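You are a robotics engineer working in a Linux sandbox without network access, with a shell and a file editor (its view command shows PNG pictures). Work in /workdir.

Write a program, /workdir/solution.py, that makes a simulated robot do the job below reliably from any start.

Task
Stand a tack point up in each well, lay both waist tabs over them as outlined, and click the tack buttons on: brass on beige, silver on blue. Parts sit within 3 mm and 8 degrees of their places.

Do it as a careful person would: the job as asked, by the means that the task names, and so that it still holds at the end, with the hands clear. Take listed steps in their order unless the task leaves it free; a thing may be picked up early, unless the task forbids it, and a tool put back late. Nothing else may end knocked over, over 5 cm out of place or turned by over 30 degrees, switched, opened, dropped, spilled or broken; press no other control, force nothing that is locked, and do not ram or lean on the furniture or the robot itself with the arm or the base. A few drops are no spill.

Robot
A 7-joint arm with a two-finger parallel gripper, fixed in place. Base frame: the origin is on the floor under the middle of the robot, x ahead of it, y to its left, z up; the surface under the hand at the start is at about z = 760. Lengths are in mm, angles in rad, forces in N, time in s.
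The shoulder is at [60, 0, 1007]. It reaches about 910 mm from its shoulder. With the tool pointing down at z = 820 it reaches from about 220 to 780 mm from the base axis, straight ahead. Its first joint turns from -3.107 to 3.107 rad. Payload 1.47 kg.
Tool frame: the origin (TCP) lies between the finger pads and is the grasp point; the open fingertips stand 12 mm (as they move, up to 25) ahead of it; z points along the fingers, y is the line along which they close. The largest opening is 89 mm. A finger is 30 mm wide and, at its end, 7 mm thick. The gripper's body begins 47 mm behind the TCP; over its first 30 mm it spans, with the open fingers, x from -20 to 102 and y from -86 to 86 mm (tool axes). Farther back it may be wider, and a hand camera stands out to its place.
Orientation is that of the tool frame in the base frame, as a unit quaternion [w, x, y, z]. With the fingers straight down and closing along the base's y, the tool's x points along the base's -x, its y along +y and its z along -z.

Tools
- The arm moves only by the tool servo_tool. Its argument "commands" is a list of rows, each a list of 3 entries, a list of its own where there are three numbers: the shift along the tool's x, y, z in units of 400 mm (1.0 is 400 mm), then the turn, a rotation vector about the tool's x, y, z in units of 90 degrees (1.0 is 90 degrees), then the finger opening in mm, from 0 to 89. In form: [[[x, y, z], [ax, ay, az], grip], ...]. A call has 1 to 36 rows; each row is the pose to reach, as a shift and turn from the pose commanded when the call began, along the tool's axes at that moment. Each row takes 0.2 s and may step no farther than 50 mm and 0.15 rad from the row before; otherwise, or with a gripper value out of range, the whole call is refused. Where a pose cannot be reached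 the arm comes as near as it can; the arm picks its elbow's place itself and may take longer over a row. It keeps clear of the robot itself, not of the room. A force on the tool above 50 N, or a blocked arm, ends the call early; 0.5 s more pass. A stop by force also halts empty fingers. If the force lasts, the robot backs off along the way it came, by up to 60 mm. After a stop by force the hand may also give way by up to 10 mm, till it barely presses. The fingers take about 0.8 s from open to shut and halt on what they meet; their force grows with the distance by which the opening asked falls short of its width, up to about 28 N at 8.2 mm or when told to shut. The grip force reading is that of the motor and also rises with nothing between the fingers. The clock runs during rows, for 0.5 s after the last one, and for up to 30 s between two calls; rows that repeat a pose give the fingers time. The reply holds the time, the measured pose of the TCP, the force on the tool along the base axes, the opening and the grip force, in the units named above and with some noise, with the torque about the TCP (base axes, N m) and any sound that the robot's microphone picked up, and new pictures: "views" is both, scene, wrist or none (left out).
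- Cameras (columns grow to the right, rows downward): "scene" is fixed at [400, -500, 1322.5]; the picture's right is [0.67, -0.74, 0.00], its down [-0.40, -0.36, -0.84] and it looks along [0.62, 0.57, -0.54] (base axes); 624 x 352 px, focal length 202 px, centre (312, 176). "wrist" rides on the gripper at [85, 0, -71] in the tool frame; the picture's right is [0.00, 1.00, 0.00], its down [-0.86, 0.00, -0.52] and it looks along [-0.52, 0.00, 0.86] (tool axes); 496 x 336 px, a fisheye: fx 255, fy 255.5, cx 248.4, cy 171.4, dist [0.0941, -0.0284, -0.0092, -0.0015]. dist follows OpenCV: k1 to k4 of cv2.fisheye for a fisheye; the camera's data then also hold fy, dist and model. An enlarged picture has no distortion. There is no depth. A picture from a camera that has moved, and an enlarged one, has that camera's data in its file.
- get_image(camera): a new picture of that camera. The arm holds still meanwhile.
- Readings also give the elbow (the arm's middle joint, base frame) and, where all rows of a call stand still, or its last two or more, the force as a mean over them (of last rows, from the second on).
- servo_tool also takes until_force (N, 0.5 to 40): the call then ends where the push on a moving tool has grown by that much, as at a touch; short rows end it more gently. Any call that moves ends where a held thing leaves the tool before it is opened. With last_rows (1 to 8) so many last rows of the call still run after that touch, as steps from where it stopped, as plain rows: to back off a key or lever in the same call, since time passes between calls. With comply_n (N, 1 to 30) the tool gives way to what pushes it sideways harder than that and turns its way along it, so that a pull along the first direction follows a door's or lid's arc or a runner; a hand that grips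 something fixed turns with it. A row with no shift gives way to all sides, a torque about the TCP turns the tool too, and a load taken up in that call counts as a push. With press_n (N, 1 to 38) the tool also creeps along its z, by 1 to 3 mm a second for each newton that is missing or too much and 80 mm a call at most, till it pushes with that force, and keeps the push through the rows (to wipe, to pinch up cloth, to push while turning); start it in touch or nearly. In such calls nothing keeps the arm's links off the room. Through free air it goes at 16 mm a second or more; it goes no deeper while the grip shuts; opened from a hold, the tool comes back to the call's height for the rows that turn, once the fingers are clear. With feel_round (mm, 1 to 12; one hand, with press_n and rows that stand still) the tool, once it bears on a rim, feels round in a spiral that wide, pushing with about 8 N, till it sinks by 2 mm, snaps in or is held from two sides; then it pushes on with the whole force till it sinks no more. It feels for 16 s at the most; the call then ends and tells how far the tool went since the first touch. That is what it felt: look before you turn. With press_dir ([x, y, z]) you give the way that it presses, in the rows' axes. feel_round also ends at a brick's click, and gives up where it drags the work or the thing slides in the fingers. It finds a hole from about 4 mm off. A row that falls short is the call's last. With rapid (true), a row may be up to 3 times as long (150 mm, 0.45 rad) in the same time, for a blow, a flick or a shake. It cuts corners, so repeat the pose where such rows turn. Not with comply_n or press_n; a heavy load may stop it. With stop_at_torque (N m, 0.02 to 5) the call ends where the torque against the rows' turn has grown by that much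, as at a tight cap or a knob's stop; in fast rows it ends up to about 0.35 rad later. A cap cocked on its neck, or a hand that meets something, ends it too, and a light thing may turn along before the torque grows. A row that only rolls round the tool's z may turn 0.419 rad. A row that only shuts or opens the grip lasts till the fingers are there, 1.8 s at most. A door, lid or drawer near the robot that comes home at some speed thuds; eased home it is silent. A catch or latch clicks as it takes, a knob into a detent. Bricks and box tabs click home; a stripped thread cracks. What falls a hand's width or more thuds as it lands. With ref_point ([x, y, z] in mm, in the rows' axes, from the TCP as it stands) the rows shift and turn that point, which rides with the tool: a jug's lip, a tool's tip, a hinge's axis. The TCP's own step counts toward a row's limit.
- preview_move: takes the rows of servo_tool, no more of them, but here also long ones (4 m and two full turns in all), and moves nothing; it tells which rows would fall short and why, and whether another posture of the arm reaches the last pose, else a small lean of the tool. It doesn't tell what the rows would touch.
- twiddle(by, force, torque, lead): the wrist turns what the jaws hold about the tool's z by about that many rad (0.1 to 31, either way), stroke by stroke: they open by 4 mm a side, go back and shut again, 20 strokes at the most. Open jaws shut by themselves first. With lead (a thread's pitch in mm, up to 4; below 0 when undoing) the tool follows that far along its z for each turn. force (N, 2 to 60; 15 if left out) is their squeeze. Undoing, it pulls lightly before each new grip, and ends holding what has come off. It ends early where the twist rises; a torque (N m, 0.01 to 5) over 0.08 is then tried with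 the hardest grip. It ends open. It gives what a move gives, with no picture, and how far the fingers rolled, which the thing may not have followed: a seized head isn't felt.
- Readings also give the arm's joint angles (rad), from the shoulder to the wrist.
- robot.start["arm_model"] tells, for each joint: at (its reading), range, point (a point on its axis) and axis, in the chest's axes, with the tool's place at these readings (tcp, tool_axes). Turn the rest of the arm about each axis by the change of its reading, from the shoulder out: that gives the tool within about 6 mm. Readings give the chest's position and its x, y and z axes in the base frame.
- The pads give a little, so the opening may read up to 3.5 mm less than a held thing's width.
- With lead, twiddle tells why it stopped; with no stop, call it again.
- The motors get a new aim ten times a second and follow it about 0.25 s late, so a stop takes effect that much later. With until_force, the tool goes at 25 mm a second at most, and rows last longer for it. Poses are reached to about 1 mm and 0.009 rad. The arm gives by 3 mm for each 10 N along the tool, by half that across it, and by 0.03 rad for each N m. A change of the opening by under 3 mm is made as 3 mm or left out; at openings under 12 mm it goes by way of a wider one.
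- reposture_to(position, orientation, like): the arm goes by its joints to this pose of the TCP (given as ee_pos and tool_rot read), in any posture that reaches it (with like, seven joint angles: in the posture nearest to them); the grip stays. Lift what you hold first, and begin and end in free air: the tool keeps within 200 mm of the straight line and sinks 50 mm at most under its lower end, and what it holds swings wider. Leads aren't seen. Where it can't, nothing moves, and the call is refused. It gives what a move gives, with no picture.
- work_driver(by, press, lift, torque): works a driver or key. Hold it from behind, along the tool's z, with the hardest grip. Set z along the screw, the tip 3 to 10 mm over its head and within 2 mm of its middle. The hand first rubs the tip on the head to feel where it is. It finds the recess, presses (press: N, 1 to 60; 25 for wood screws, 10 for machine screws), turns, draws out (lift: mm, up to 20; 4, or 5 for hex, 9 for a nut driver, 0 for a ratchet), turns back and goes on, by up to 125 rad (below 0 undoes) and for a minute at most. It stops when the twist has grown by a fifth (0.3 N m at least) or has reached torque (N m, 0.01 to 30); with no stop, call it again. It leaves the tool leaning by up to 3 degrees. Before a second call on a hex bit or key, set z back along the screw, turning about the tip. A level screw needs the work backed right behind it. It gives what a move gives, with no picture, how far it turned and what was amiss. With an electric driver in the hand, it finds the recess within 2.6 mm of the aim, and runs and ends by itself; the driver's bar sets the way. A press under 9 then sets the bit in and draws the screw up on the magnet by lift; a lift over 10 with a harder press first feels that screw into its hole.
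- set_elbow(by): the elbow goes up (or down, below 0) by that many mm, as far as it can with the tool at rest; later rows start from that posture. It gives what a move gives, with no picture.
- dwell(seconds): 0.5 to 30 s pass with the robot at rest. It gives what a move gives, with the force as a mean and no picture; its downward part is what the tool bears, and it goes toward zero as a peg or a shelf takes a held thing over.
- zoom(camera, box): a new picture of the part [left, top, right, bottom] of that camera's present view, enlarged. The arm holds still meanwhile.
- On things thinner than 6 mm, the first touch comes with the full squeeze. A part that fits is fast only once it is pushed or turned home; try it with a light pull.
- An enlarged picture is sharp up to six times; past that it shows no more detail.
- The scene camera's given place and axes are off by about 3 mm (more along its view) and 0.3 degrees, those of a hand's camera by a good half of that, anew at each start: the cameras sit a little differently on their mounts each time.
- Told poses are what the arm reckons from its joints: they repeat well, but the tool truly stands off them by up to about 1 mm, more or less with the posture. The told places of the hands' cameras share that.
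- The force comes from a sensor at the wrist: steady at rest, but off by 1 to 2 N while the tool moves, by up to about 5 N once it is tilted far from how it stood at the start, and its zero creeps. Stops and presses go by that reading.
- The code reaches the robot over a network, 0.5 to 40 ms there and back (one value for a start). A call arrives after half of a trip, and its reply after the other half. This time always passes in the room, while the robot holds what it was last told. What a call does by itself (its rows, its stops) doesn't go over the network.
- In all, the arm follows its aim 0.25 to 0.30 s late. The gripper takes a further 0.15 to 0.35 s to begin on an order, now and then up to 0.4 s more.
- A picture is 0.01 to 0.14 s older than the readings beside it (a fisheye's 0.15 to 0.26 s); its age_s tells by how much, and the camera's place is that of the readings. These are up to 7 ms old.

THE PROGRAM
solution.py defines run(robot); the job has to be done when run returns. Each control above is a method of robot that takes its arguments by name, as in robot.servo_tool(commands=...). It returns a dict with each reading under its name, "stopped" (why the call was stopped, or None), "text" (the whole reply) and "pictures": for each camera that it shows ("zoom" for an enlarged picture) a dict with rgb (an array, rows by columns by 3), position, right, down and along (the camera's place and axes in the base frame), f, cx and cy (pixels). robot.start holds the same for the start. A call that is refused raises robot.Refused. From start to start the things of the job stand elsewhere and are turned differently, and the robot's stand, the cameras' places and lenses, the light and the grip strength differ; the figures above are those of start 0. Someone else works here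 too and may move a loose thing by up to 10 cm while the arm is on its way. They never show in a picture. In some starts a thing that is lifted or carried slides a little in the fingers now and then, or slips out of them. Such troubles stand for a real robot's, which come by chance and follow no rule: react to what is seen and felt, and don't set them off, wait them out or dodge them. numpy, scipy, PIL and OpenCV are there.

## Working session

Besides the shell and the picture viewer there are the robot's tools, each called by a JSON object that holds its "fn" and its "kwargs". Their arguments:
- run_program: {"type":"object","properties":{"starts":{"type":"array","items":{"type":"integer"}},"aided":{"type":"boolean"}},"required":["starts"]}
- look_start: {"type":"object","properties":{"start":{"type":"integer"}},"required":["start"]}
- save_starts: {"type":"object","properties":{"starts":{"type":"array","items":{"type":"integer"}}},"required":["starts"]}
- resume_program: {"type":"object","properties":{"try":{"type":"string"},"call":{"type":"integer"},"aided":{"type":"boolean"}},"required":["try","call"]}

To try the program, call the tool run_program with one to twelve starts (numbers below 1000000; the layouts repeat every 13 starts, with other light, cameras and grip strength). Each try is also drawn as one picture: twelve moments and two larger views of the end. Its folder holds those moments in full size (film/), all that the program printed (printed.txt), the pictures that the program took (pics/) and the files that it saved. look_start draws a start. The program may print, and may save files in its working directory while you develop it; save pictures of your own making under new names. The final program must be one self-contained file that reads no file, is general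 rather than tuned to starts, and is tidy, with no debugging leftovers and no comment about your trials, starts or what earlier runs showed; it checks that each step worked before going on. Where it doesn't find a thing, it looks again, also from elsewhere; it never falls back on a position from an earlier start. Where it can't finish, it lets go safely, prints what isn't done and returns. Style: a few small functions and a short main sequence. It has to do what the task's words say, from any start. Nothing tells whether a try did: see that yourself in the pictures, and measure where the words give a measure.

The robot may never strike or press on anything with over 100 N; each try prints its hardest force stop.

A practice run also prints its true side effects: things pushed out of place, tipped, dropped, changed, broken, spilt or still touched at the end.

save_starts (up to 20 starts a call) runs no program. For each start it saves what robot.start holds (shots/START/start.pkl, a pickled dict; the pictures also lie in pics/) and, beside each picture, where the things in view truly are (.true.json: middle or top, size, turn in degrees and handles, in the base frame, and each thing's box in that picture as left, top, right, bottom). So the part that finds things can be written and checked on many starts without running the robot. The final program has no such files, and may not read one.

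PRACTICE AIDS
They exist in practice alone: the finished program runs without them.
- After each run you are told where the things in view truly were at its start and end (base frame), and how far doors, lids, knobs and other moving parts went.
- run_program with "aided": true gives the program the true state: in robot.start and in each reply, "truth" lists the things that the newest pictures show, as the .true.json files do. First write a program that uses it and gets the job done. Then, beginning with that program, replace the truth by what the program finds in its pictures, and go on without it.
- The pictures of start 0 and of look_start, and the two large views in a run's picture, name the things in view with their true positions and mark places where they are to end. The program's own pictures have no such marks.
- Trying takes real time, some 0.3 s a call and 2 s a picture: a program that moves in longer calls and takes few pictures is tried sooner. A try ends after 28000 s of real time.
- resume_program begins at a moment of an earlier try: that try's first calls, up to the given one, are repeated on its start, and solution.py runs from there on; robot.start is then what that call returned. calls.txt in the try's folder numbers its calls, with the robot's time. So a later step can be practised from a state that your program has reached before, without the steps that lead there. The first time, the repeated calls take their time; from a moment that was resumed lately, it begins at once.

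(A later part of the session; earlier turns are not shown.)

View /workdir/v/w.png

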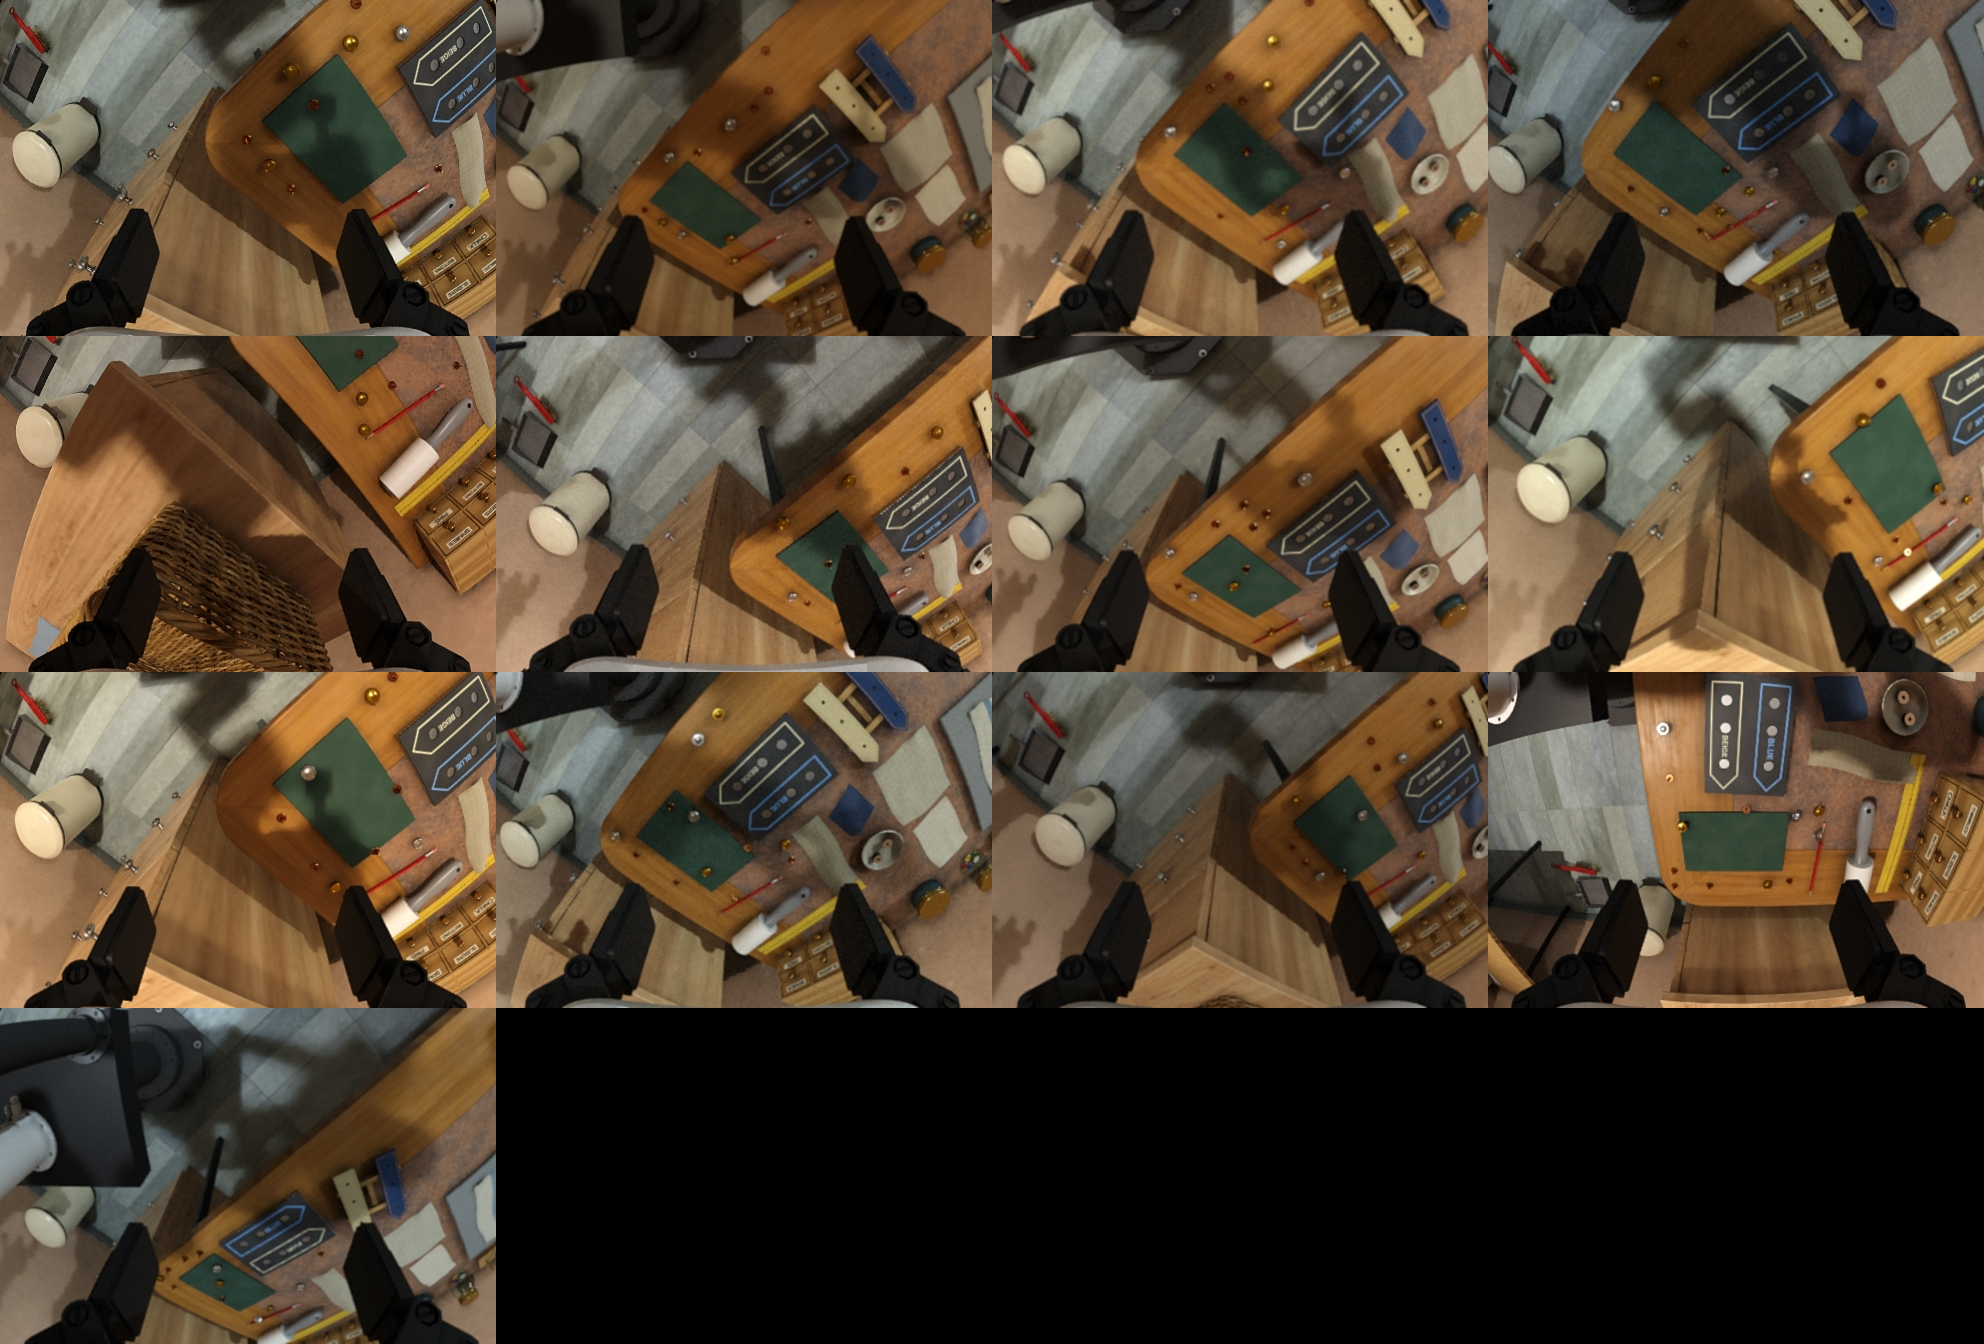

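View /workdir/v/s.png

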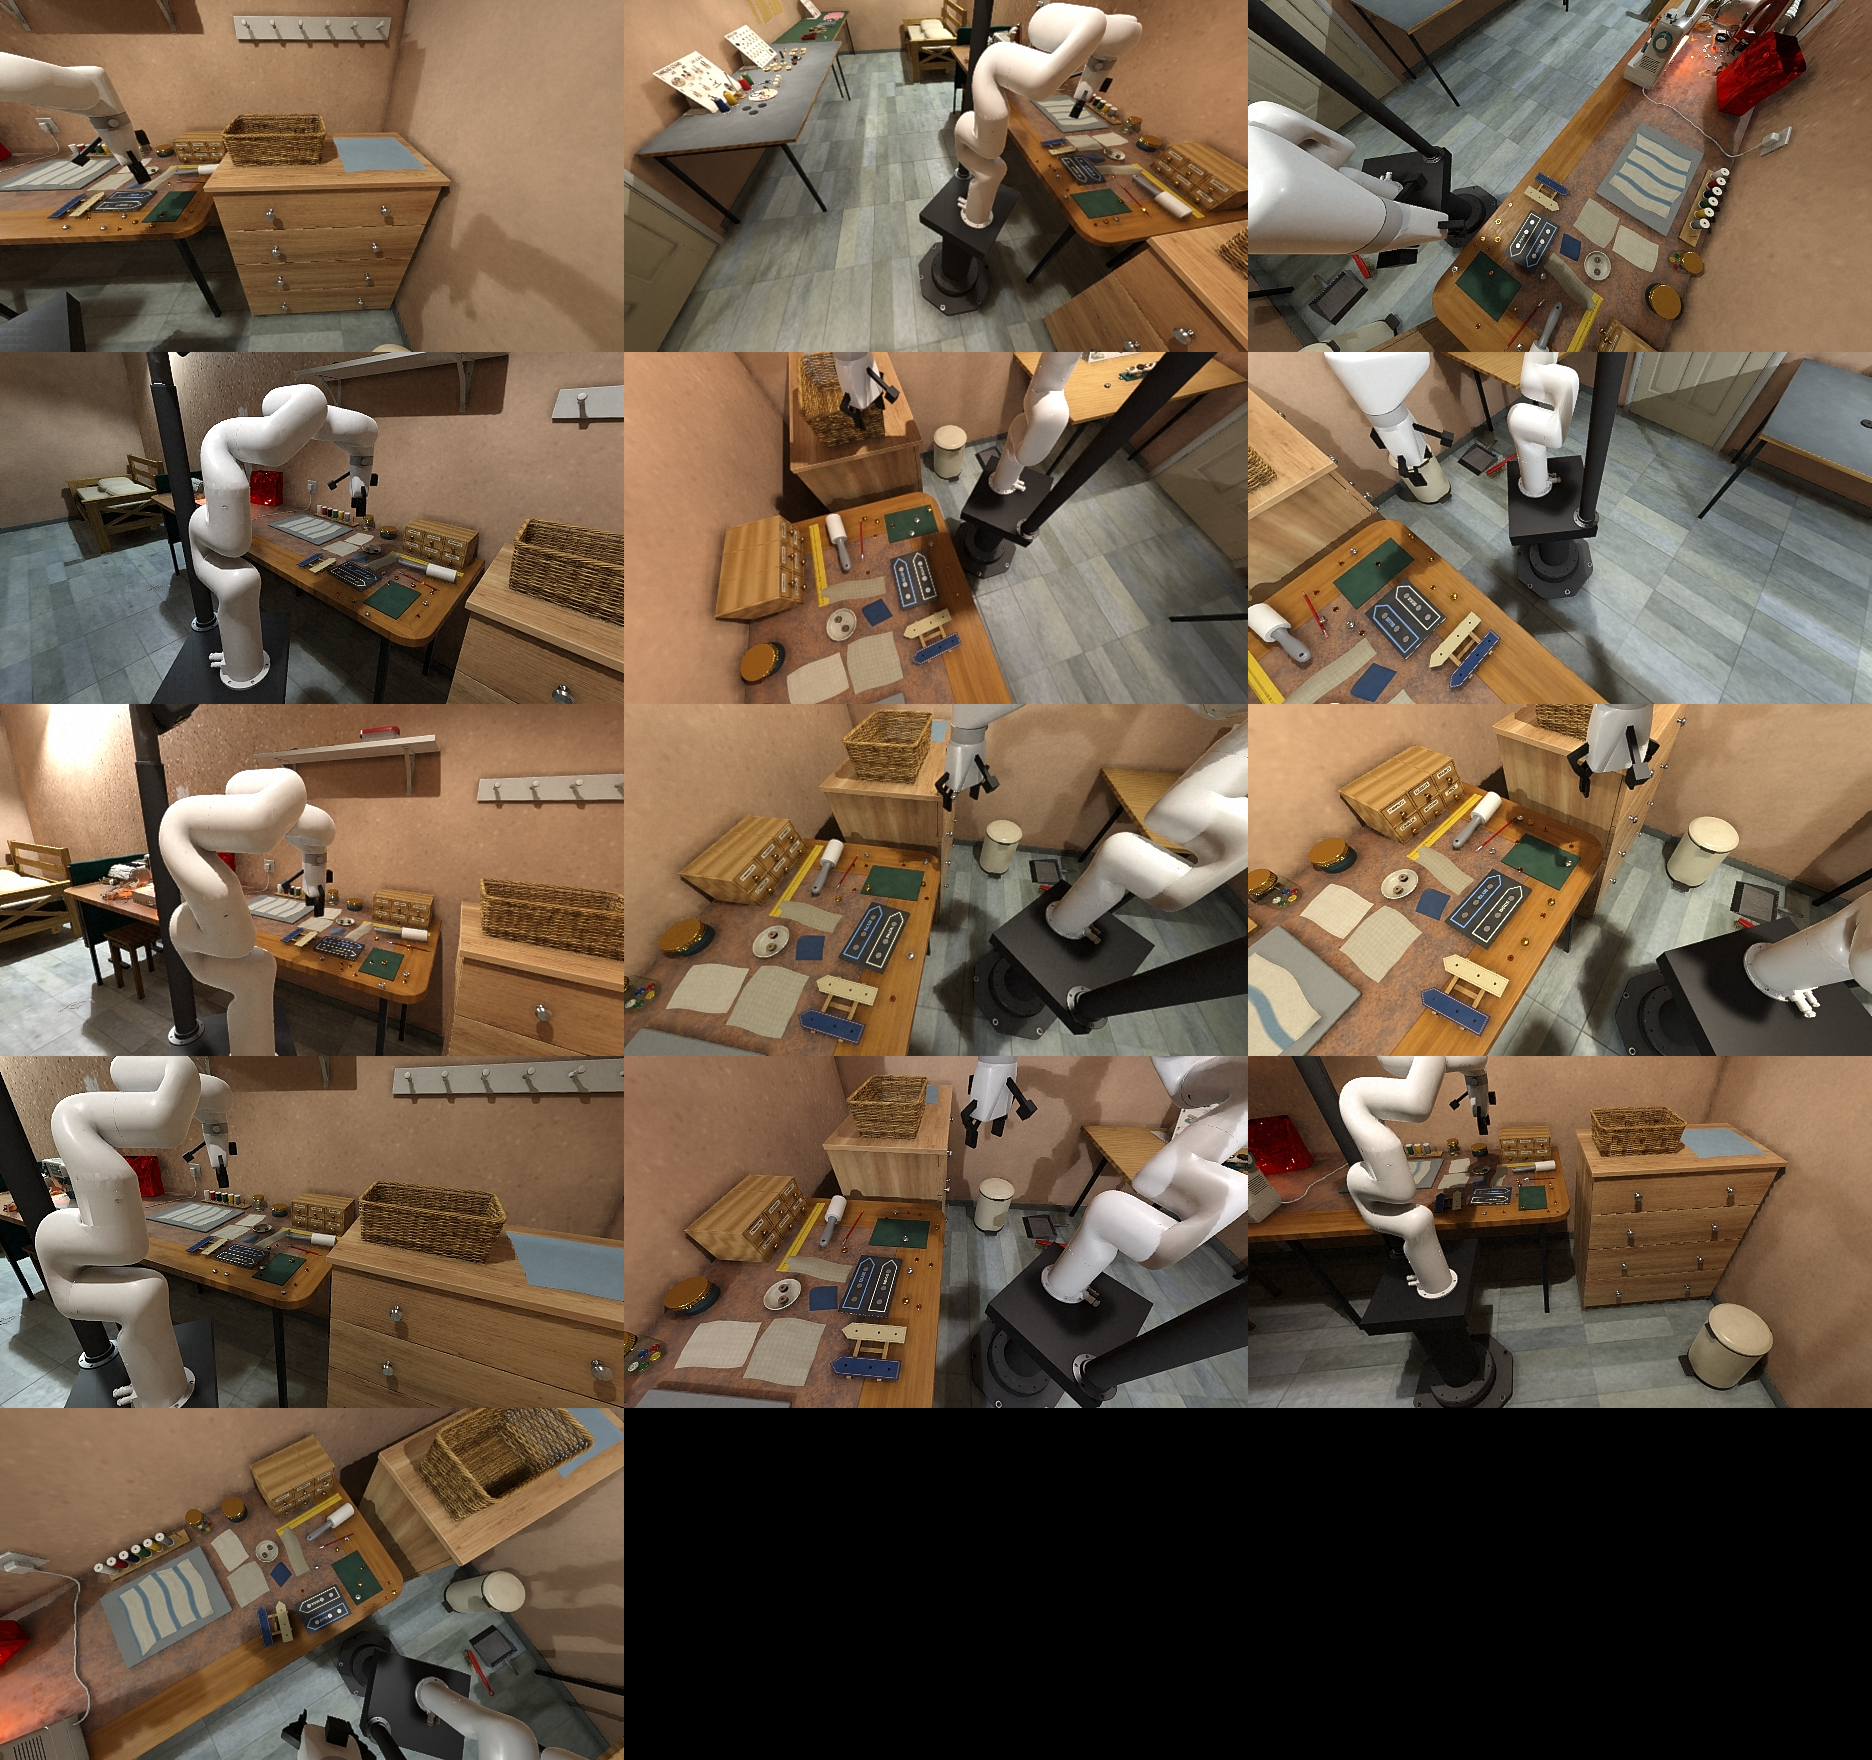

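```bash
cd /workdir; cat > show_truth.py <<'E'
import cv2, numpy as np, json,pickle,collections
for i in range(13):
    s=pickle.load(open(f'shots/{i}/start.pkl','rb'))
    print('=====',i,s['ee_pos'],s['tool_rot'],s['joint angles'],s['chest position'])
    seen={}
    for c in ['scene','wrist']:
        for t in json.load(open(f'shots/{i}/pics/000_{c}.true.json'))['things']:
            seen[(t['name'],tuple(t.get('centre',t.get('top',[]))))]=t
    for k in sorted(seen):
        t=seen[k]
        if 'tack' not in k[0]: print('  ',{a:b for a,b in t.items() if a not in('box',)})
    for n in ['copper tack','brass tack button','silver tack button']:
        print('  ',n,[(*[int(x) for x in k[1]],seen[k].get('tilt')) for k in seen if k[0]==n])
E
python3 show_truth.py | sed "s/'//g; s/\.0//g"
```

```text
===== 0 [434, 236.8, 998.2] [0, -001, 1, 0] [0.581, -0.108, -017, 27, -003, 1.18, -2.578] [-0.2, -0, 1006.9]
   {name: beige waist tab, centre: [260, 611, 774], size: [153, 36, 4], yaw: 50, tilt: 0, foot_top_z: [772, 776]}
   {name: blue waist tab, centre: [205, 658, 774], size: [153, 36, 4], yaw: 50, tilt: 0, foot_top_z: [772, 776]}
   {name: button jig, centre: [365, 531, 766], size: [180, 128, 13], yaw: -45, tilt: 0, foot_top_z: [760, 773]}
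   {name: green button board, centre: [485, 365, 763], size: [125, 190, 6], yaw: -45, tilt: 0, foot_top_z: [760, 766]}
   copper tack [(438, 318, 773, 0), (312, 360, 767, 0), (568, 301, 767, 0), (489, 235, 767, 0), (243, 519, 767, 0), (531, 550, 767, 0)]
   brass tack button [(360, 355, 765, 0), (525, 266, 765, 0), (397, 288, 765, 0)]
   silver tack button [(276, 403, 765, 0), (185, 508, 765, 0), (339, 422, 765, 0)]
===== 1 [216.1, 405.6, 1074.8] [001, -001, 1, 0] [1.194, -0.152, 009, 1.897, 0, 1.395, -1.941] [-0, -0.1, 1006.9]
   {name: beige waist tab, centre: [243, 584, 774], size: [153, 36, 4], yaw: 49, tilt: 0, foot_top_z: [772, 776]}
   {name: blue waist tab, centre: [188, 631, 774], size: [153, 36, 4], yaw: 49, tilt: 0, foot_top_z: [772, 776]}
   {name: button jig, centre: [345, 491, 766], size: [180, 128, 13], yaw: -47, tilt: 0, foot_top_z: [760, 773]}
   {name: denim patch, centre: [386, 623, 763], corners: [[436, 637, 761], [374, 665, 761], [333, 608, 761], [396, 579, 761]], top_z: 767, own_corners: [[333, 608, 761], [396, 579, 761], [436, 637, 761], [374, 665, 761]], lies_open: 1}
   {name: green button board, centre: [450, 330, 763], size: [125, 190, 6], yaw: -45, tilt: 0, foot_top_z: [760, 766]}
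   {name: tab rest, centre: [213, 604, 766], size: [116, 75, 12], yaw: -41, tilt: 0, foot_top_z: [760, 772]}
   copper tack [(324, 326, 767, 0), (247, 420, 767, 0), (219, 442, 767, 0), (160, 435, 767, 0)]
   brass tack button [(515, 376, 771, 0), (481, 238, 765, 0), (591, 383, 768, 47)]
   silver tack button [(272, 383, 765, 0), (513, 275, 765, 0), (329, 277, 765, 0)]
===== 2 [317.6, 402.8, 1063.6] [0, -001, 1, 0] [0.983, -005, 019, 1.768, 0, 1.379, -2.142] [0.1, 0.1, 1007]
   {name: beige waist tab, centre: [196, 620, 774], size: [153, 36, 4], yaw: 47, tilt: 0, foot_top_z: [772, 776]}
   {name: blue waist tab, centre: [143, 669, 774], size: [153, 36, 4], yaw: 47, tilt: 0, foot_top_z: [772, 776]}
   {name: button jig, centre: [337, 563, 766], size: [180, 128, 13], yaw: -40, tilt: 0, foot_top_z: [760, 773]}
   {name: green button board, centre: [450, 400, 763], size: [125, 190, 6], yaw: -45, tilt: 0, foot_top_z: [760, 766]}
   {name: tab rest, centre: [167, 641, 766], size: [116, 75, 12], yaw: -43, tilt: 0, foot_top_z: [760, 772]}
   copper tack [(300, 385, 767, 0), (318, 356, 767, 0), (418, 410, 773, 0), (337, 404, 767, 0), (192, 493, 767, 0)]
   brass tack button [(250, 445, 765, 0), (313, 441, 765, 0), (539, 484, 765, 0)]
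   silver tack button [(458, 584, 765, 0), (636, 487, 765, 180), (384, 291, 765, 0)]
===== 3 [395.2, 358.4, 1060.2] [0, 0, 1, 001] [0.794, 038, 024, 1.728, 0, 1.374, -2.323] [-0, 0, 1007]
   {name: beige waist tab, centre: [292, 479, 774], size: [153, 36, 4], yaw: 46, tilt: 0, foot_top_z: [772, 776]}
   {name: blue waist tab, centre: [239, 528, 774], size: [153, 36, 4], yaw: 46, tilt: 0, foot_top_z: [772, 776]}
   {name: button jig, centre: [407, 403, 766], size: [180, 128, 13], yaw: -50, tilt: 0, foot_top_z: [760, 773]}
   {name: denim patch, centre: [456, 552, 763], corners: [[507, 566, 761], [445, 594, 761], [404, 537, 761], [467, 508, 761]], top_z: 767, own_corners: [[404, 537, 761], [467, 508, 761], [507, 566, 761], [445, 594, 761]], lies_open: 1}
   {name: green button board, centre: [520, 259, 763], size: [125, 190, 6], yaw: -45, tilt: 0, foot_top_z: [760, 766]}
   {name: tab rest, centre: [263, 501, 766], size: [116, 75, 12], yaw: -44, tilt: 0, foot_top_z: [760, 772]}
   {name: twill facing strip, centre: [562, 529, 763], corners: [[619, 616, 761], [464, 488, 761], [502, 446, 761], [656, 574, 766]], top_z: 770, own_corners: [[464, 488, 761], [502, 446, 761], [656, 574, 766], [619, 616, 761]], lies_open: 1}
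   copper tack [(571, 164, 767, 0), (529, 341, 773, 0), (329, 287, 767, 0)]
   brass tack button [(572, 381, 765, 0), (619, 329, 765, 0), (380, 242, 765, 0)]
   silver tack button [(620, 221, 765, 0), (412, 172, 765, 0), (533, 419, 765, 0)]
===== 4 [473.7, 246.6, 1086.5] [001, 0, 1, 0] [0.473, 012, 065, 1.684, -002, 1.445, -2.604] [-0.1, 0.2, 1006.9]
   {name: beige waist tab, centre: [84, 650, 774], size: [153, 36, 4], yaw: 50, tilt: 0, foot_top_z: [772, 776]}
   {name: blue waist tab, centre: [29, 696, 774], size: [153, 36, 4], yaw: 50, tilt: 0, foot_top_z: [772, 776]}
   {name: button jig, centre: [191, 545, 766], size: [180, 128, 13], yaw: -45, tilt: 0, foot_top_z: [760, 773]}
   {name: green button board, centre: [310, 366, 763], size: [125, 190, 6], yaw: -48, tilt: 0, foot_top_z: [760, 766]}
   {name: lint roller, centre: [488, 559, 786], size: [217, 51, 51], yaw: -37, tilt: 0, foot_top_z: [760, 811], handles: [[443, 593, 786]]}
   {name: mending basket, centre: [689, 138, 1015], size: [360, 250, 130], yaw: -45, tilt: 0, foot_top_z: [950, 1080]}
   {name: pencil, centre: [438, 509, 764], size: [172, 8, 8], yaw: -51, tilt: 0, foot_top_z: [760, 768]}
   copper tack [(402, 474, 767, 0), (361, 409, 773, 0), (344, 602, 767, 0)]
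   brass tack button [(428, 421, 765, 0), (272, 285, 771, 0), (478, 433, 765, 0)]
   silver tack button [(291, 350, 771, 0), (200, 406, 765, 0), (281, 406, 771, 0)]
===== 5 [340.2, 133.4, 997.9] [001, 0, 1, 0] [123, -0.653, -0.464, 2.463, -0.288, 1.29, -2.416] [0.1, -0, 1007.2]
   {name: beige waist tab, centre: [303, 519, 774], size: [153, 36, 4], yaw: 45, tilt: 0, foot_top_z: [772, 776]}
   {name: blue waist tab, centre: [252, 570, 774], size: [153, 36, 4], yaw: 45, tilt: 0, foot_top_z: [772, 776]}
   {name: button jig, centre: [439, 439, 766], size: [180, 128, 13], yaw: -45, tilt: 0, foot_top_z: [760, 773]}
   {name: green button board, centre: [556, 294, 763], size: [125, 190, 6], yaw: -45, tilt: 0, foot_top_z: [760, 766]}
   copper tack [(548, 275, 773, 0), (660, 258, 767, 0), (379, 367, 767, 0), (547, 469, 767, 0)]
   brass tack button [(316, 402, 765, 0), (395, 277, 765, 0), (465, 191, 765, 0)]
   silver tack button [(632, 223, 765, 0), (654, 424, 769, 90), (579, 445, 765, 0)]
===== 6 [288.1, 287.3, 1012.3] [0, 0, 1, 0] [0.89, -0.374, 009, 2.281, 003, 1.234, -2.244] [-0.1, 0.1, 1007]
   {name: beige waist tab, centre: [334, 541, 774], size: [153, 36, 4], yaw: 43, tilt: 0, foot_top_z: [772, 776]}
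   {name: blue waist tab, centre: [285, 593, 774], size: [153, 36, 4], yaw: 43, tilt: 0, foot_top_z: [772, 776]}
   {name: button jig, centre: [441, 437, 766], size: [180, 128, 13], yaw: -43, tilt: 0, foot_top_z: [760, 773]}
   {name: green button board, centre: [556, 294, 763], size: [125, 190, 6], yaw: -45, tilt: 0, foot_top_z: [760, 766]}
   copper tack [(407, 327, 767, 0), (392, 293, 767, 0), (432, 308, 767, 0), (426, 250, 767, 0), (569, 171, 767, 0), (515, 299, 773, 0)]
   brass tack button [(717, 359, 769, 90), (554, 277, 771, 0), (626, 466, 765, 0)]
   silver tack button [(347, 377, 765, 0), (482, 171, 765, 0), (592, 199, 765, 0)]
===== 7 [443.8, 131.2, 1003.1] [0, 001, 1, 0] [1.515, -0.496, -104, 2.162, -0.431, 1.288, -2.442] [-0.1, 0.2, 1007]
   {name: beige waist tab, centre: [262, 616, 774], size: [153, 36, 4], yaw: 41, tilt: 0, foot_top_z: [772, 776]}
   {name: blue waist tab, centre: [214, 671, 774], size: [153, 36, 4], yaw: 41, tilt: 0, foot_top_z: [772, 776]}
   {name: button jig, centre: [346, 495, 766], size: [180, 128, 13], yaw: -54, tilt: 0, foot_top_z: [760, 773]}
   {name: green button board, centre: [485, 365, 763], size: [125, 190, 6], yaw: -45, tilt: 0, foot_top_z: [760, 766]}
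   copper tack [(533, 298, 768, 0), (180, 536, 767, 0), (609, 409, 767, 0), (634, 443, 770, 46), (365, 312, 767, 0), (533, 485, 767, 0)]
   brass tack button [(526, 540, 765, 0), (415, 292, 768, 50), (503, 447, 771, 0)]
   silver tack button [(240, 449, 765, 0), (653, 386, 765, 0), (494, 228, 765, 0)]
===== 8 [447, 291.6, 1005.2] [-001, -002, 1, -001] [0.567, 028, 079, 1.897, -003, 1.218, -2.496] [0.2, -0, 1007]
   {name: beige waist tab, centre: [219, 641, 774], size: [153, 36, 4], yaw: 51, tilt: 0, foot_top_z: [772, 776]}
   {name: blue waist tab, centre: [163, 686, 774], size: [153, 36, 4], yaw: 51, tilt: 0, foot_top_z: [772, 776]}
   {name: button jig, centre: [374, 590, 766], size: [180, 128, 13], yaw: -46, tilt: 0, foot_top_z: [760, 773]}
   {name: green button board, centre: [485, 436, 763], size: [125, 190, 6], yaw: -45, tilt: 0, foot_top_z: [760, 766]}
   {name: pencil, centre: [615, 545, 764], size: [172, 8, 8], yaw: -51, tilt: 0, foot_top_z: [760, 768]}
   copper tack [(562, 489, 773, 0), (317, 469, 767, 0), (594, 397, 767, 0), (235, 562, 767, 0), (511, 339, 767, 0), (461, 498, 773, 0)]
   brass tack button [(345, 441, 765, 0), (261, 524, 765, 0), (631, 436, 765, 0)]
   silver tack button [(443, 367, 771, 0), (548, 563, 765, 0)]
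===== 9 [260.5, 466.1, 1085.4] [0, -001, 1, 0] [1.161, 0.103, 003, 1.58, 0, 1.459, -1.979] [0.1, -0.1, 1007.1]
   {name: beige waist tab, centre: [205, 621, 774], size: [153, 36, 4], yaw: 51, tilt: 0, foot_top_z: [772, 776]}
   {name: blue waist tab, centre: [150, 667, 774], size: [153, 36, 4], yaw: 51, tilt: 0, foot_top_z: [772, 776]}
   {name: button jig, centre: [297, 510, 766], size: [180, 128, 13], yaw: -45, tilt: 0, foot_top_z: [760, 773]}
   {name: denim patch, centre: [350, 658, 763], corners: [[401, 672, 761], [339, 701, 761], [297, 643, 761], [361, 614, 761]], top_z: 767, own_corners: [[297, 643, 761], [361, 614, 761], [401, 672, 761], [339, 701, 761]], lies_open: 1}
   {name: green button board, centre: [420, 377, 763], size: [125, 190, 6], yaw: -45, tilt: 0, foot_top_z: [760, 766]}
   {name: pencil, centre: [544, 474, 764], size: [172, 8, 8], yaw: -51, tilt: 0, foot_top_z: [760, 768]}
   {name: tab rest, centre: [175, 641, 766], size: [116, 75, 12], yaw: -39, tilt: 0, foot_top_z: [760, 772]}
   {name: twill facing strip, centre: [456, 636, 763], corners: [[513, 723, 761], [357, 594, 761], [396, 552, 761], [550, 681, 766]], top_z: 770, own_corners: [[357, 594, 761], [396, 552, 761], [550, 681, 766], [513, 723, 761]], lies_open: 1}
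   copper tack [(338, 343, 773, 0), (439, 256, 767, 0)]
   brass tack button [(192, 430, 765, 0), (413, 541, 765, 0), (470, 394, 771, 0)]
   silver tack button [(393, 225, 765, 0), (353, 382, 771, 0), (229, 398, 765, 0)]
===== 10 [387.6, 57, 1082.9] [001, -001, 1, -001] [1.342, -0.803, -0.752, 2.136, -0.518, 1.642, -2.417] [-0.1, 0, 1007]
   {name: beige waist tab, centre: [285, 496, 774], size: [153, 36, 4], yaw: 45, tilt: 0, foot_top_z: [772, 776]}
   {name: blue waist tab, centre: [234, 547, 774], size: [153, 36, 4], yaw: 45, tilt: 0, foot_top_z: [772, 776]}
   {name: button jig, centre: [405, 431, 766], size: [180, 128, 13], yaw: -47, tilt: 0, foot_top_z: [760, 773]}
   {name: green button board, centre: [520, 259, 763], size: [125, 190, 6], yaw: -45, tilt: 0, foot_top_z: [760, 766]}
   copper tack [(270, 372, 767, 0), (351, 264, 767, 0), (395, 285, 767, 0)]
   brass tack button [(568, 439, 765, 0), (457, 149, 765, 0), (304, 390, 765, 0)]
   silver tack button [(372, 327, 765, 0), (477, 268, 771, 0), (614, 215, 765, 0)]
===== 11 [227.6, 456.3, 1087.8] [001, 0, 1, 0] [1.189, 028, 031, 1.663, -002, 1.45, -1.922] [-0, 0.1, 1006.9]
   {name: beige waist tab, centre: [53, 449, 774], size: [153, 36, 4], yaw: 98, tilt: 0, foot_top_z: [772, 776]}
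   {name: blue waist tab, centre: [-18, 438, 774], size: [153, 36, 4], yaw: 98, tilt: 0, foot_top_z: [772, 776]}
   {name: button jig, centre: [198, 473, 766], size: [180, 128, 13], yaw: -3, tilt: 0, foot_top_z: [760, 773]}
   {name: denim patch, centre: [133, 613, 763], corners: [[158, 659, 761], [94, 635, 761], [106, 565, 761], [171, 590, 761]], top_z: 767, own_corners: [[106, 565, 761], [171, 590, 761], [158, 659, 761], [94, 635, 761]], lies_open: 1}
   {name: green button board, centre: [385, 451, 763], size: [125, 190, 6], yaw: 0, tilt: 0, foot_top_z: [760, 766]}
   {name: pencil, centre: [427, 612, 764], size: [172, 8, 8], yaw: 0, tilt: 1, foot_top_z: [760, 768]}
   {name: tab rest, centre: [18, 440, 766], size: [116, 75, 12], yaw: 8, tilt: 0, foot_top_z: [760, 772]}
   {name: twill facing strip, centre: [223, 672, 763], corners: [[202, 773, 761], [183, 573, 761], [240, 570, 761], [258, 770, 766]], top_z: 770, own_corners: [[183, 573, 761], [240, 570, 761], [258, 770, 766], [202, 773, 761]], lies_open: 1}
   copper tack [(315, 472, 770, 35), (262, 348, 767, 0)]
   brass tack button [(318, 597, 765, 0), (480, 519, 765, 0), (345, 362, 771, 0)]
   silver tack button [(364, 604, 769, 60), (182, 347, 765, 0), (328, 556, 769, 90)]
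===== 12 [6.1, 412.3, 1041] [0, 0, 1, -001] [1.674, -0.213, 024, 253, 005, 1.304, -1.445] [0, 0.2, 1007.1]
   {name: beige waist tab, centre: [180, 595, 774], size: [153, 36, 4], yaw: 29, tilt: 0, foot_top_z: [772, 776]}
   {name: blue waist tab, centre: [145, 658, 774], size: [153, 36, 4], yaw: 29, tilt: 0, foot_top_z: [772, 776]}
   {name: button jig, centre: [259, 464, 766], size: [180, 128, 13], yaw: 131, tilt: 0, foot_top_z: [760, 773]}
   {name: tab rest, centre: [159, 625, 766], size: [116, 75, 12], yaw: -61, tilt: 0, foot_top_z: [760, 772]}
   copper tack []
   brass tack button [(391, 213, 765, 0), (389, 349, 771, 0), (505, 467, 765, 0)]
   silver tack button [(413, 529, 765, 0), (559, 439, 768, 52), (336, 347, 771, 0)]
```

```bash
cd /workdir; cat > base.py <<'E'
import numpy as np, cv2, pickle
from scipy.spatial.transform import Rotation as Rot

def rot_of(q):
    return Rot.from_quat([q[1], q[2], q[3], q[0]]).as_matrix()
def quat_of(R):
    x,y,z,w = Rot.from_matrix(R).as_quat(); return [w,x,y,z]
def down(yaw):
    """Tool pointing down, camera looking toward the direction yaw."""
    c, s = np.cos(yaw), np.sin(yaw)
    return np.array([[-c, -s, 0], [-s, c, 0], [0, 0, -1.]])

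class Arm:
    def __init__(s, robot):
        s.robot = robot; s.take(robot.start); s.grip = min(89., s.r['opening'])
    def take(s, r):
        s.r = r; s.p = np.array(r['ee_pos'], float); s.R = rot_of(r['tool_rot']); return r
    def rows(s, way, step=40., turn=0.14):
        rows = []; p0, R0 = s.p, s.R
        for p, R, g in way:
            p = np.array(p, float)
            rv = Rot.from_matrix(R0.T @ R).as_rotvec()
            n = max(1, int(np.ceil(max(np.linalg.norm(p - p0) / step, np.linalg.norm(rv) / turn))))
            for k in range(1, n + 1):
                pk = p0 + (p - p0) * k / n; Rk = R0 @ Rot.from_rotvec(rv * k / n).as_matrix()
                rows.append([list(s.R.T @ (pk - s.p) / 400), list(Rot.from_matrix(s.R.T @ Rk).as_rotvec() / (np.pi / 2)), float(g)])
            p0, R0 = p, R
        return rows
    def go(s, p, R=None, g=None, step=40., **kw):
        R = s.R if R is None else R
        s.grip = s.grip if g is None else g
        while True:
            rows = s.rows([(p, R, s.grip)], step)
            s.take(s.robot.servo_tool(commands=rows[:36], **kw))
            if len(rows) <= 36 or s.r['stopped']: return s.r
E
cat > exp1.py <<'E'
def run(robot):
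    a = Arm(robot)
    print(robot.start['truth'])
    r = a.go([330, 400, 1050], down(np.radians(45)), views='wrist')
    print(r['text']); print(r.keys())
    T = r['truth']
    print(T)
    r = robot.zoom(camera='wrist', box=[124, 0, 372, 168]); print(r['text']); print({k:v for k,v in r['pictures']['zoom'].items() if k!='rgb'}, r['pictures']['zoom']['rgb'].shape)
    r = a.go([365+60, 531+60, 880], down(np.radians(45)), views='wrist'); print(r['text'])
    r = robot.zoom(camera='wrist', box=[124, 0, 372, 168])
    r = a.go([365, 531, 830], down(np.radians(45)), views='wrist'); print(r['text'])
    r = robot.zoom(camera='wrist', box=[124, 84, 372, 252])
    r = robot.zoom(camera='wrist', box=[207, 143, 290, 199]); print(r['text']); print({k:v for k,v in r['pictures']['zoom'].items() if k!='rgb'}, r['pictures']['zoom']['rgb'].shape)
    r = a.go([232, 634, 850], down(np.radians(50)), views='wrist'); print(r['text'])
    r = robot.zoom(camera='wrist', box=[124, 84, 372, 252])
    for p in ([312,360],[360,355],[339,422]):
        a.go([p[0],p[1],850]); r = a.go([p[0],p[1],800], views='wrist'); print(r['text'])
        r = robot.zoom(camera='wrist', box=[207, 170, 290, 226])
    r = a.go([339,422,850], g=0); r = a.go([339,422,850], g=0, views='wrist'); print(r['text'])
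    r = robot.zoom(camera='wrist', box=[186, 200, 310, 284])
E
cat base.py exp1.py > solution.py
```

```text
(no output)
```

{"fn": "run_program", "kwargs": {"starts": [0], "aided": true}}

```text
start 0: the program ran to its end; ended at 19 s after 21 calls; force stops 0; side effects: none; picture: runs/003_start0/film.png
truly, at the start (base frame, mm): button jig middle [365.0, 531.0, 766.0], turned -45.0 degrees; beige waist tab middle [260.0, 611.0, 774.0], turned 50.0 degrees; copper tack middle [438.0, 318.0, 773.0], turned -125.0 degrees; copper tack middle [312.0, 360.0, 767.0], turned -88.0 degrees; copper tack middle [568.0, 301.0, 767.0], turned -33.0 degrees; blue waist tab middle [205.0, 658.0, 774.0], turned 50.0 degrees; copper tack middle [489.0, 235.0, 767.0], turned -47.0 degrees; copper tack middle [243.0, 519.0, 767.0], turned -32.0 degrees; copper tack middle [531.0, 550.0, 767.0], turned -83.0 degrees; brass tack button middle [360.0, 355.0, 765.0], turned -33.0 degrees; brass tack button middle [525.0, 266.0, 765.0], turned 95.0 degrees; brass tack button middle [397.0, 288.0, 765.0], turned 72.0 degrees; silver tack button middle [276.0, 403.0, 765.0], turned -72.0 degrees; silver tack button middle [185.0, 508.0, 765.0], turned 15.0 degrees; silver tack button middle [339.0, 422.0, 765.0], turned 0.0 degrees; green button board middle [485.0, 365.0, 763.0], turned -45.0 degrees
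truly, at the end (base frame, mm): button jig middle [365.0, 531.0, 766.0], turned -45.0 degrees; beige waist tab middle [260.0, 611.0, 774.0], turned 50.0 degrees; copper tack middle [438.0, 318.0, 773.0], turned -125.0 degrees; copper tack middle [312.0, 360.0, 767.0], turned -88.0 degrees; copper tack middle [568.0, 301.0, 767.0], turned -33.0 degrees; blue waist tab middle [205.0, 658.0, 774.0], turned 50.0 degrees; copper tack middle [489.0, 235.0, 767.0], turned -47.0 degrees; copper tack middle [243.0, 519.0, 767.0], turned -32.0 degrees; brass tack button middle [360.0, 355.0, 765.0], turned -33.0 degrees; brass tack button middle [525.0, 266.0, 765.0], turned 95.0 degrees; brass tack button middle [397.0, 288.0, 765.0], turned 72.0 degrees; silver tack button middle [276.0, 403.0, 765.0], turned -72.0 degrees; silver tack button middle [185.0, 508.0, 765.0], turned 15.0 degrees; silver tack button middle [339.0, 422.0, 765.0], turned 0.0 degrees; green button board middle [485.0, 365.0, 763.0], turned -45.0 degrees; tab rest middle [230.0, 632.0, 766.0], turned -40.0 degrees
turn about the tool's z of: [6.283, -0.524]
chest position: [-0.3, -0.0, 1006.9]
chest axes: [[1.0, 0.0, 0.0], [0.0, 1.0, 0.0], [0.0, 0.0, 1.0]]
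5.92 times; it has an f, cx and cy of its own
{'position': array([303.5, 471.1, 901.4]), 'right': array([-0.709 ,  0.7052, -0.0033]), 'down': array([0.6019, 0.6077, 0.5181]), 'along': array([ 0.3673,  0.3654, -0.8553]), 'f': 1510.2, 'cx': 247.1, 'cy': 250.0, 'age_s': 0.176} (496, 496, 3)
t: 8.2
ee_pos: [232.9, 633.5, 849.3]
tool_rot: [-0.001, -0.423, 0.906, 0.0]
force: [-0.1, -0.1, 0.1]
torque: [0.02, -0.01, 0.0]
opening: 88.7
finger_force: 0.1
joint angles: [1.133, 0.782, 0.258, 1.272, -0.199, 1.115, -2.609]
elbow: [150.9, 225.1, 1179.0]
joints allow a turn about the tool's z of: [6.109, -0.524]
chest position: [-0.2, -0.0, 1006.9]
chest axes: [[1.0, 0.0, 0.0], [0.0, 1.0, 0.0], [0.0, 0.0, 1.0]]
t: 12.1
ee_pos: [311.9, 360.2, 800.5]
tool_rot: [-0.002, -0.423, 0.906, 0.0]
force: [0.2, 0.2, 0.1]
torque: [-0.03, 0.03, -0.01]
opening: 88.7
finger_force: 0.0
joint angles: [0.731, 0.19, 0.225, 2.351, -0.07, 0.609, -3.004]
elbow: [131.1, 79.0, 1285.0]
joints allow a turn about the tool's z of: [6.283, 0.0]
chest position: [-0.2, -0.0, 1006.9]
chest axes: [[1.0, 0.0, 0.0], [0.0, 1.0, 0.0], [0.0, 0.0, 1.0]]
t: 14.2
ee_pos: [360.4, 355.6, 799.0]
tool_rot: [-0.002, -0.423, 0.906, 0.0]
force: [0.1, 0.1, -0.1]
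torque: [0.0, 0.0, 0.0]
opening: 88.7
finger_force: 0.0
joint angles: [0.387, 0.291, 0.482, 2.248, -0.22, 0.648, -2.988]
elbow: [170.0, 71.0, 1274.1]
joints allow a turn about the tool's z of: [6.283, -0.698]
chest position: [-0.2, -0.0, 1006.9]
chest axes: [[1.0, 0.0, 0.0], [0.0, 1.0, 0.0], [0.0, 0.0, 1.0]]
t: 17.1
ee_pos: [339.1, 421.9, 800.1]
tool_rot: [-0.001, -0.423, 0.906, 0.0]
force: [0.0, -0.1, 0.1]
torque: [0.01, 0.0, 0.0]
opening: 88.7
finger_force: 0.0
joint angles: [0.503, 0.412, 0.499, 2.084, -0.291, 0.716, -2.826]
elbow: [186.9, 98.9, 1256.9]
joints allow a turn about the tool's z of: [6.283, -0.698]
chest position: [-0.2, -0.0, 1006.9]
chest axes: [[1.0, 0.0, 0.0], [0.0, 1.0, 0.0], [0.0, 0.0, 1.0]]
t: 19.4
ee_pos: [339.2, 421.5, 849.5]
tool_rot: [-0.001, -0.423, 0.906, 0.0]
force: [0.0, 0.1, -0.1]
torque: [-0.02, -0.01, 0.0]
opening: 0.0
finger_force: 22.8
joint angles: [0.463, 0.311, 0.55, 2.058, -0.216, 0.829, -2.875]
elbow: [166.2, 84.2, 1272.0]
joints allow a turn about the tool's z of: [6.109, -0.175]
chest position: [-0.2, -0.0, 1006.9]
chest axes: [[1.0, 0.0, 0.0], [0.0, 1.0, 0.0], [0.0, 0.0, 1.0]]
```

```bash
cd /workdir; ls runs/003_start0 runs/003_start0/pics; cat runs/003_start0/calls.txt; cut -c1-400 runs/003_start0/printed.txt | head -70
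cat > mont.py <<'E'
import sys, cv2, numpy as np
def mont(files, out, cols=3, size=None, labels=True):
    ims=[]
    for f in files:
        im=cv2.imread(f) if isinstance(f,str) else f
        if size: 
            k=size/max(im.shape[:2]); im=cv2.resize(im,None,fx=k,fy=k,interpolation=cv2.INTER_AREA if k<1 else cv2.INTER_CUBIC)
        im=im.copy()
        if labels and isinstance(f,str): cv2.putText(im,f.split('/')[-1][:-4],(3,12),0,0.4,(0,255,255),1)
        ims.append(im)
    H=max(i.shape[0] for i in ims); W=max(i.shape[1] for i in ims)
    rows=(len(ims)+cols-1)//cols
    g=np.zeros((rows*H,cols*W,3),np.uint8)
    for k,im in enumerate(ims):
        g[k//cols*H:k//cols*H+im.shape[0],k%cols*W:k%cols*W+im.shape[1]]=im
    cv2.imwrite(out,g)
if __name__=='__main__':
    mont(sys.argv[4:],sys.argv[1],int(sys.argv[2]),int(sys.argv[3]) or None)
E
python3 mont.py v/a.png 3 0 runs/003_start0/pics/*zoom.png; python3 mont.py v/b.png 3 0 runs/003_start0/pics/*wrist.png
```

```text
runs/003_start0:
calls.txt
film
film.png
pics
printed.txt
solution.py

runs/003_start0/pics:
000_scene.json
000_scene.png
000_wrist.json
000_wrist.png
001_wrist.json
001_wrist.png
002_zoom.json
002_zoom.png
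003_wrist.json
003_wrist.png
004_zoom.json
004_zoom.png
005_wrist.json
005_wrist.png
007_zoom.json
007_zoom.png
008_zoom.json
008_zoom.png
009_wrist.json
009_wrist.png
010_zoom.json
010_zoom.png
013_wrist.json
013_wrist.png
014_zoom.json
014_zoom.png
016_wrist.json
016_wrist.png
017_zoom.json
017_zoom.png
019_wrist.json
019_wrist.png
021_zoom.json
021_zoom.png
023_wrist.json
023_wrist.png
024_zoom.json
024_zoom.png
1 1.8 s servo_tool
2 1.8 s zoom
3 4.5 s servo_tool
4 4.5 s zoom
5 5.9 s servo_tool
6 5.9 s zoom
7 5.9 s zoom
8 8.2 s servo_tool
9 8.2 s zoom
10 11.2 s servo_tool
11 12.1 s servo_tool
12 12.2 s zoom
13 13.2 s servo_tool
14 14.2 s servo_tool
15 14.2 s zoom
16 15.4 s servo_tool
17 17.1 s servo_tool
18 17.1 s zoom
19 18.6 s servo_tool
20 19.4 s servo_tool
21 19.4 s zoom
[{'name': 'button jig', 'centre': [365.0, 531.0, 766.0], 'size': [180.0, 128.0, 13.0], 'yaw': -45.0, 'tilt': 0, 'foot_top_z': [760.0, 773.0]}, {'name': 'beige waist tab', 'centre': [260.0, 611.0, 774.0], 'size': [153.0, 36.0, 4.0], 'yaw': 50.0, 'tilt': 0, 'foot_top_z': [772.0, 776.0]}, {'name': 'copper tack', 'centre': [438.0, 318.0, 773.0], 'size': [14.0, 14.0, 15.0], 'yaw': -125.0, 'tilt': 0, 'f
t: 1.8
ee_pos: [330.0, 400.3, 1050.1]
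tool_rot: [0.003, -0.38, 0.925, -0.002]
force: [0.2, -0.1, -0.1]
torque: [0.02, 0.03, 0.0]
opening: 88.7
finger_force: 0.0
joint angles: [0.787, 0.009, 0.194, 1.792, -0.007, 1.339, -2.939]
elbow: [91.1, 46.1, 1300.1]
joints allow a turn about the tool's z of: [5.934, 0.0]
chest position: [-0.2, -0.0, 1006.9]
chest axes: [[1.0, 0.0, 0.0], [0.0, 1.0, 0.0], [0.0, 0.0, 1.0]]
dict_keys(['stopped', 'text', 't', 'ee_pos', 'tool_rot', 'force', 'torque', 'opening', 'finger_force', 'joint angles', 'elbow', "joints allow a turn about the tool's z of", 'chest position', 'chest axes', 'truth', 'pictures'])
[{'name': 'button jig', 'centre': [365.0, 531.0, 766.0], 'size': [180.0, 128.0, 13.0], 'yaw': -45.0, 'tilt': 0, 'foot_top_z': [760.0, 773.0]}, {'name': 'beige waist tab', 'centre': [260.0, 611.0, 774.0], 'size': [153.0, 36.0, 4.0], 'yaw': 50.0, 'tilt': 0, 'foot_top_z': [772.0, 776.0]}, {'name': 'copper tack', 'centre': [438.0, 318.0, 773.0], 'size': [14.0, 14.0, 15.0], 'yaw': -125.0, 'tilt': 0, 'f
1.63 times; it has an f, cx and cy of its own
{'position': array([ 268.6,  340.8, 1120.6]), 'right': array([-0.7036,  0.7106, -0.0048]), 'down': array([0.6047, 0.6024, 0.521 ]), 'along': array([ 0.373 ,  0.3637, -0.8535]), 'f': 416.6, 'cx': 248.7, 'cy': 421.7, 'age_s': 0.194} (496, 496, 3)
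t: 4.5
ee_pos: [423.3, 591.1, 880.2]
tool_rot: [-0.003, -0.384, 0.923, 0.002]
force: [0.0, -0.1, -0.1]
torque: [0.01, 0.0, -0.01]
opening: 88.7
finger_force: 0.1
joint angles: [0.923, 0.946, 0.201, 0.885, -0.161, 1.326, -2.848]
elbow: [212.8, 220.0, 1137.0]
joints allow a turn about the tool's z of: [6.283, -0.175]
chest position: [-0.2, -0.0, 1006.9]
chest axes: [[1.0, 0.0, 0.0], [0.0, 1.0, 0.0], [0.0, 0.0, 1.0]]
t: 5.9
ee_pos: [364.9, 530.5, 830.3]
tool_rot: [0.0, -0.383, 0.924, -0.001]
force: [0.2, 0.3, 0.6]
torque: [-0.04, 0.03, -0.01]
opening: 88.7
finger_force: 0.1
joint angles: [0.901, 0.63, 0.188, 1.573, -0.138, 0.953, -2.796]
elbow: [185.1, 173.9, 1213.0]
joints allow a turn about the tool's z of: [6.283, -0.524]
chest position: [-0.3, -0.0, 1006.9]
chest axes: [[1.0, 0.0, 0.0], [0.0, 1.0, 0.0], [0.0, 0.0, 1.0]]
5.92 times; it has an f, cx and cy of its own
{'position': array([303.5, 471.1, 901.4]), 'right': array([-0.709 ,  0.7052, -0.0033]), 'down': array([0.6019, 0.6077, 0.5181]), 'along': array([ 0.3673,  0.3654, -0.8553]), 'f': 1510.2, 'cx': 247.1, 'cy': 250.0, 'age_s': 0.176} (496, 496, 3)
t: 8.2
ee_pos: [232.9, 633.5, 849.3]
tool_rot: [-0.001, -0.423, 0.906, 0.0]
force: [-0.1, -0.1, 0.1]
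torque: [0.02, -0.01, 0.0]
opening: 88.7
finger_force: 0.1
joint angles: [1.133, 0.782, 0.258, 1.272, -0.199, 1.115, -2.609]
elbow: [150.9, 225.1, 1179.0]
joints allow a turn about the tool's z of: [6.109, -0.524]
chest position: [-0.2, -0.0, 1006.9]
chest axes: [[1.0, 0.0, 0.0], [0.0, 1.0, 0.0], [0.0, 0.0, 1.0]]
t: 12.1
ee_pos: [311.9, 360.2, 800.5]
tool_rot: [-0.002, -0.423, 0.906, 0.0]
force: [0.2, 0.2, 0.1]
torque: [-0.03, 0.03, -0.01]
opening: 88.7
finger_force: 0.0
joint angles: [0.731, 0.19, 0.225, 2.351, -0.07, 0.609, -3.004]
elbow: [131.1, 79.0, 1285.0]
joints allow a turn about the tool's z of: [6.283, 0.0]
chest position: [-0.2, -0.0, 1006.9]
chest axes: [[1.0, 0.0, 0.0], [0.0, 1.0, 0.0], [0.0, 0.0, 1.0]]
t: 14.2
ee_pos: [360.4, 355.6, 799.0]
tool_rot: [-0.002, -0.423, 0.906, 0.0]
```

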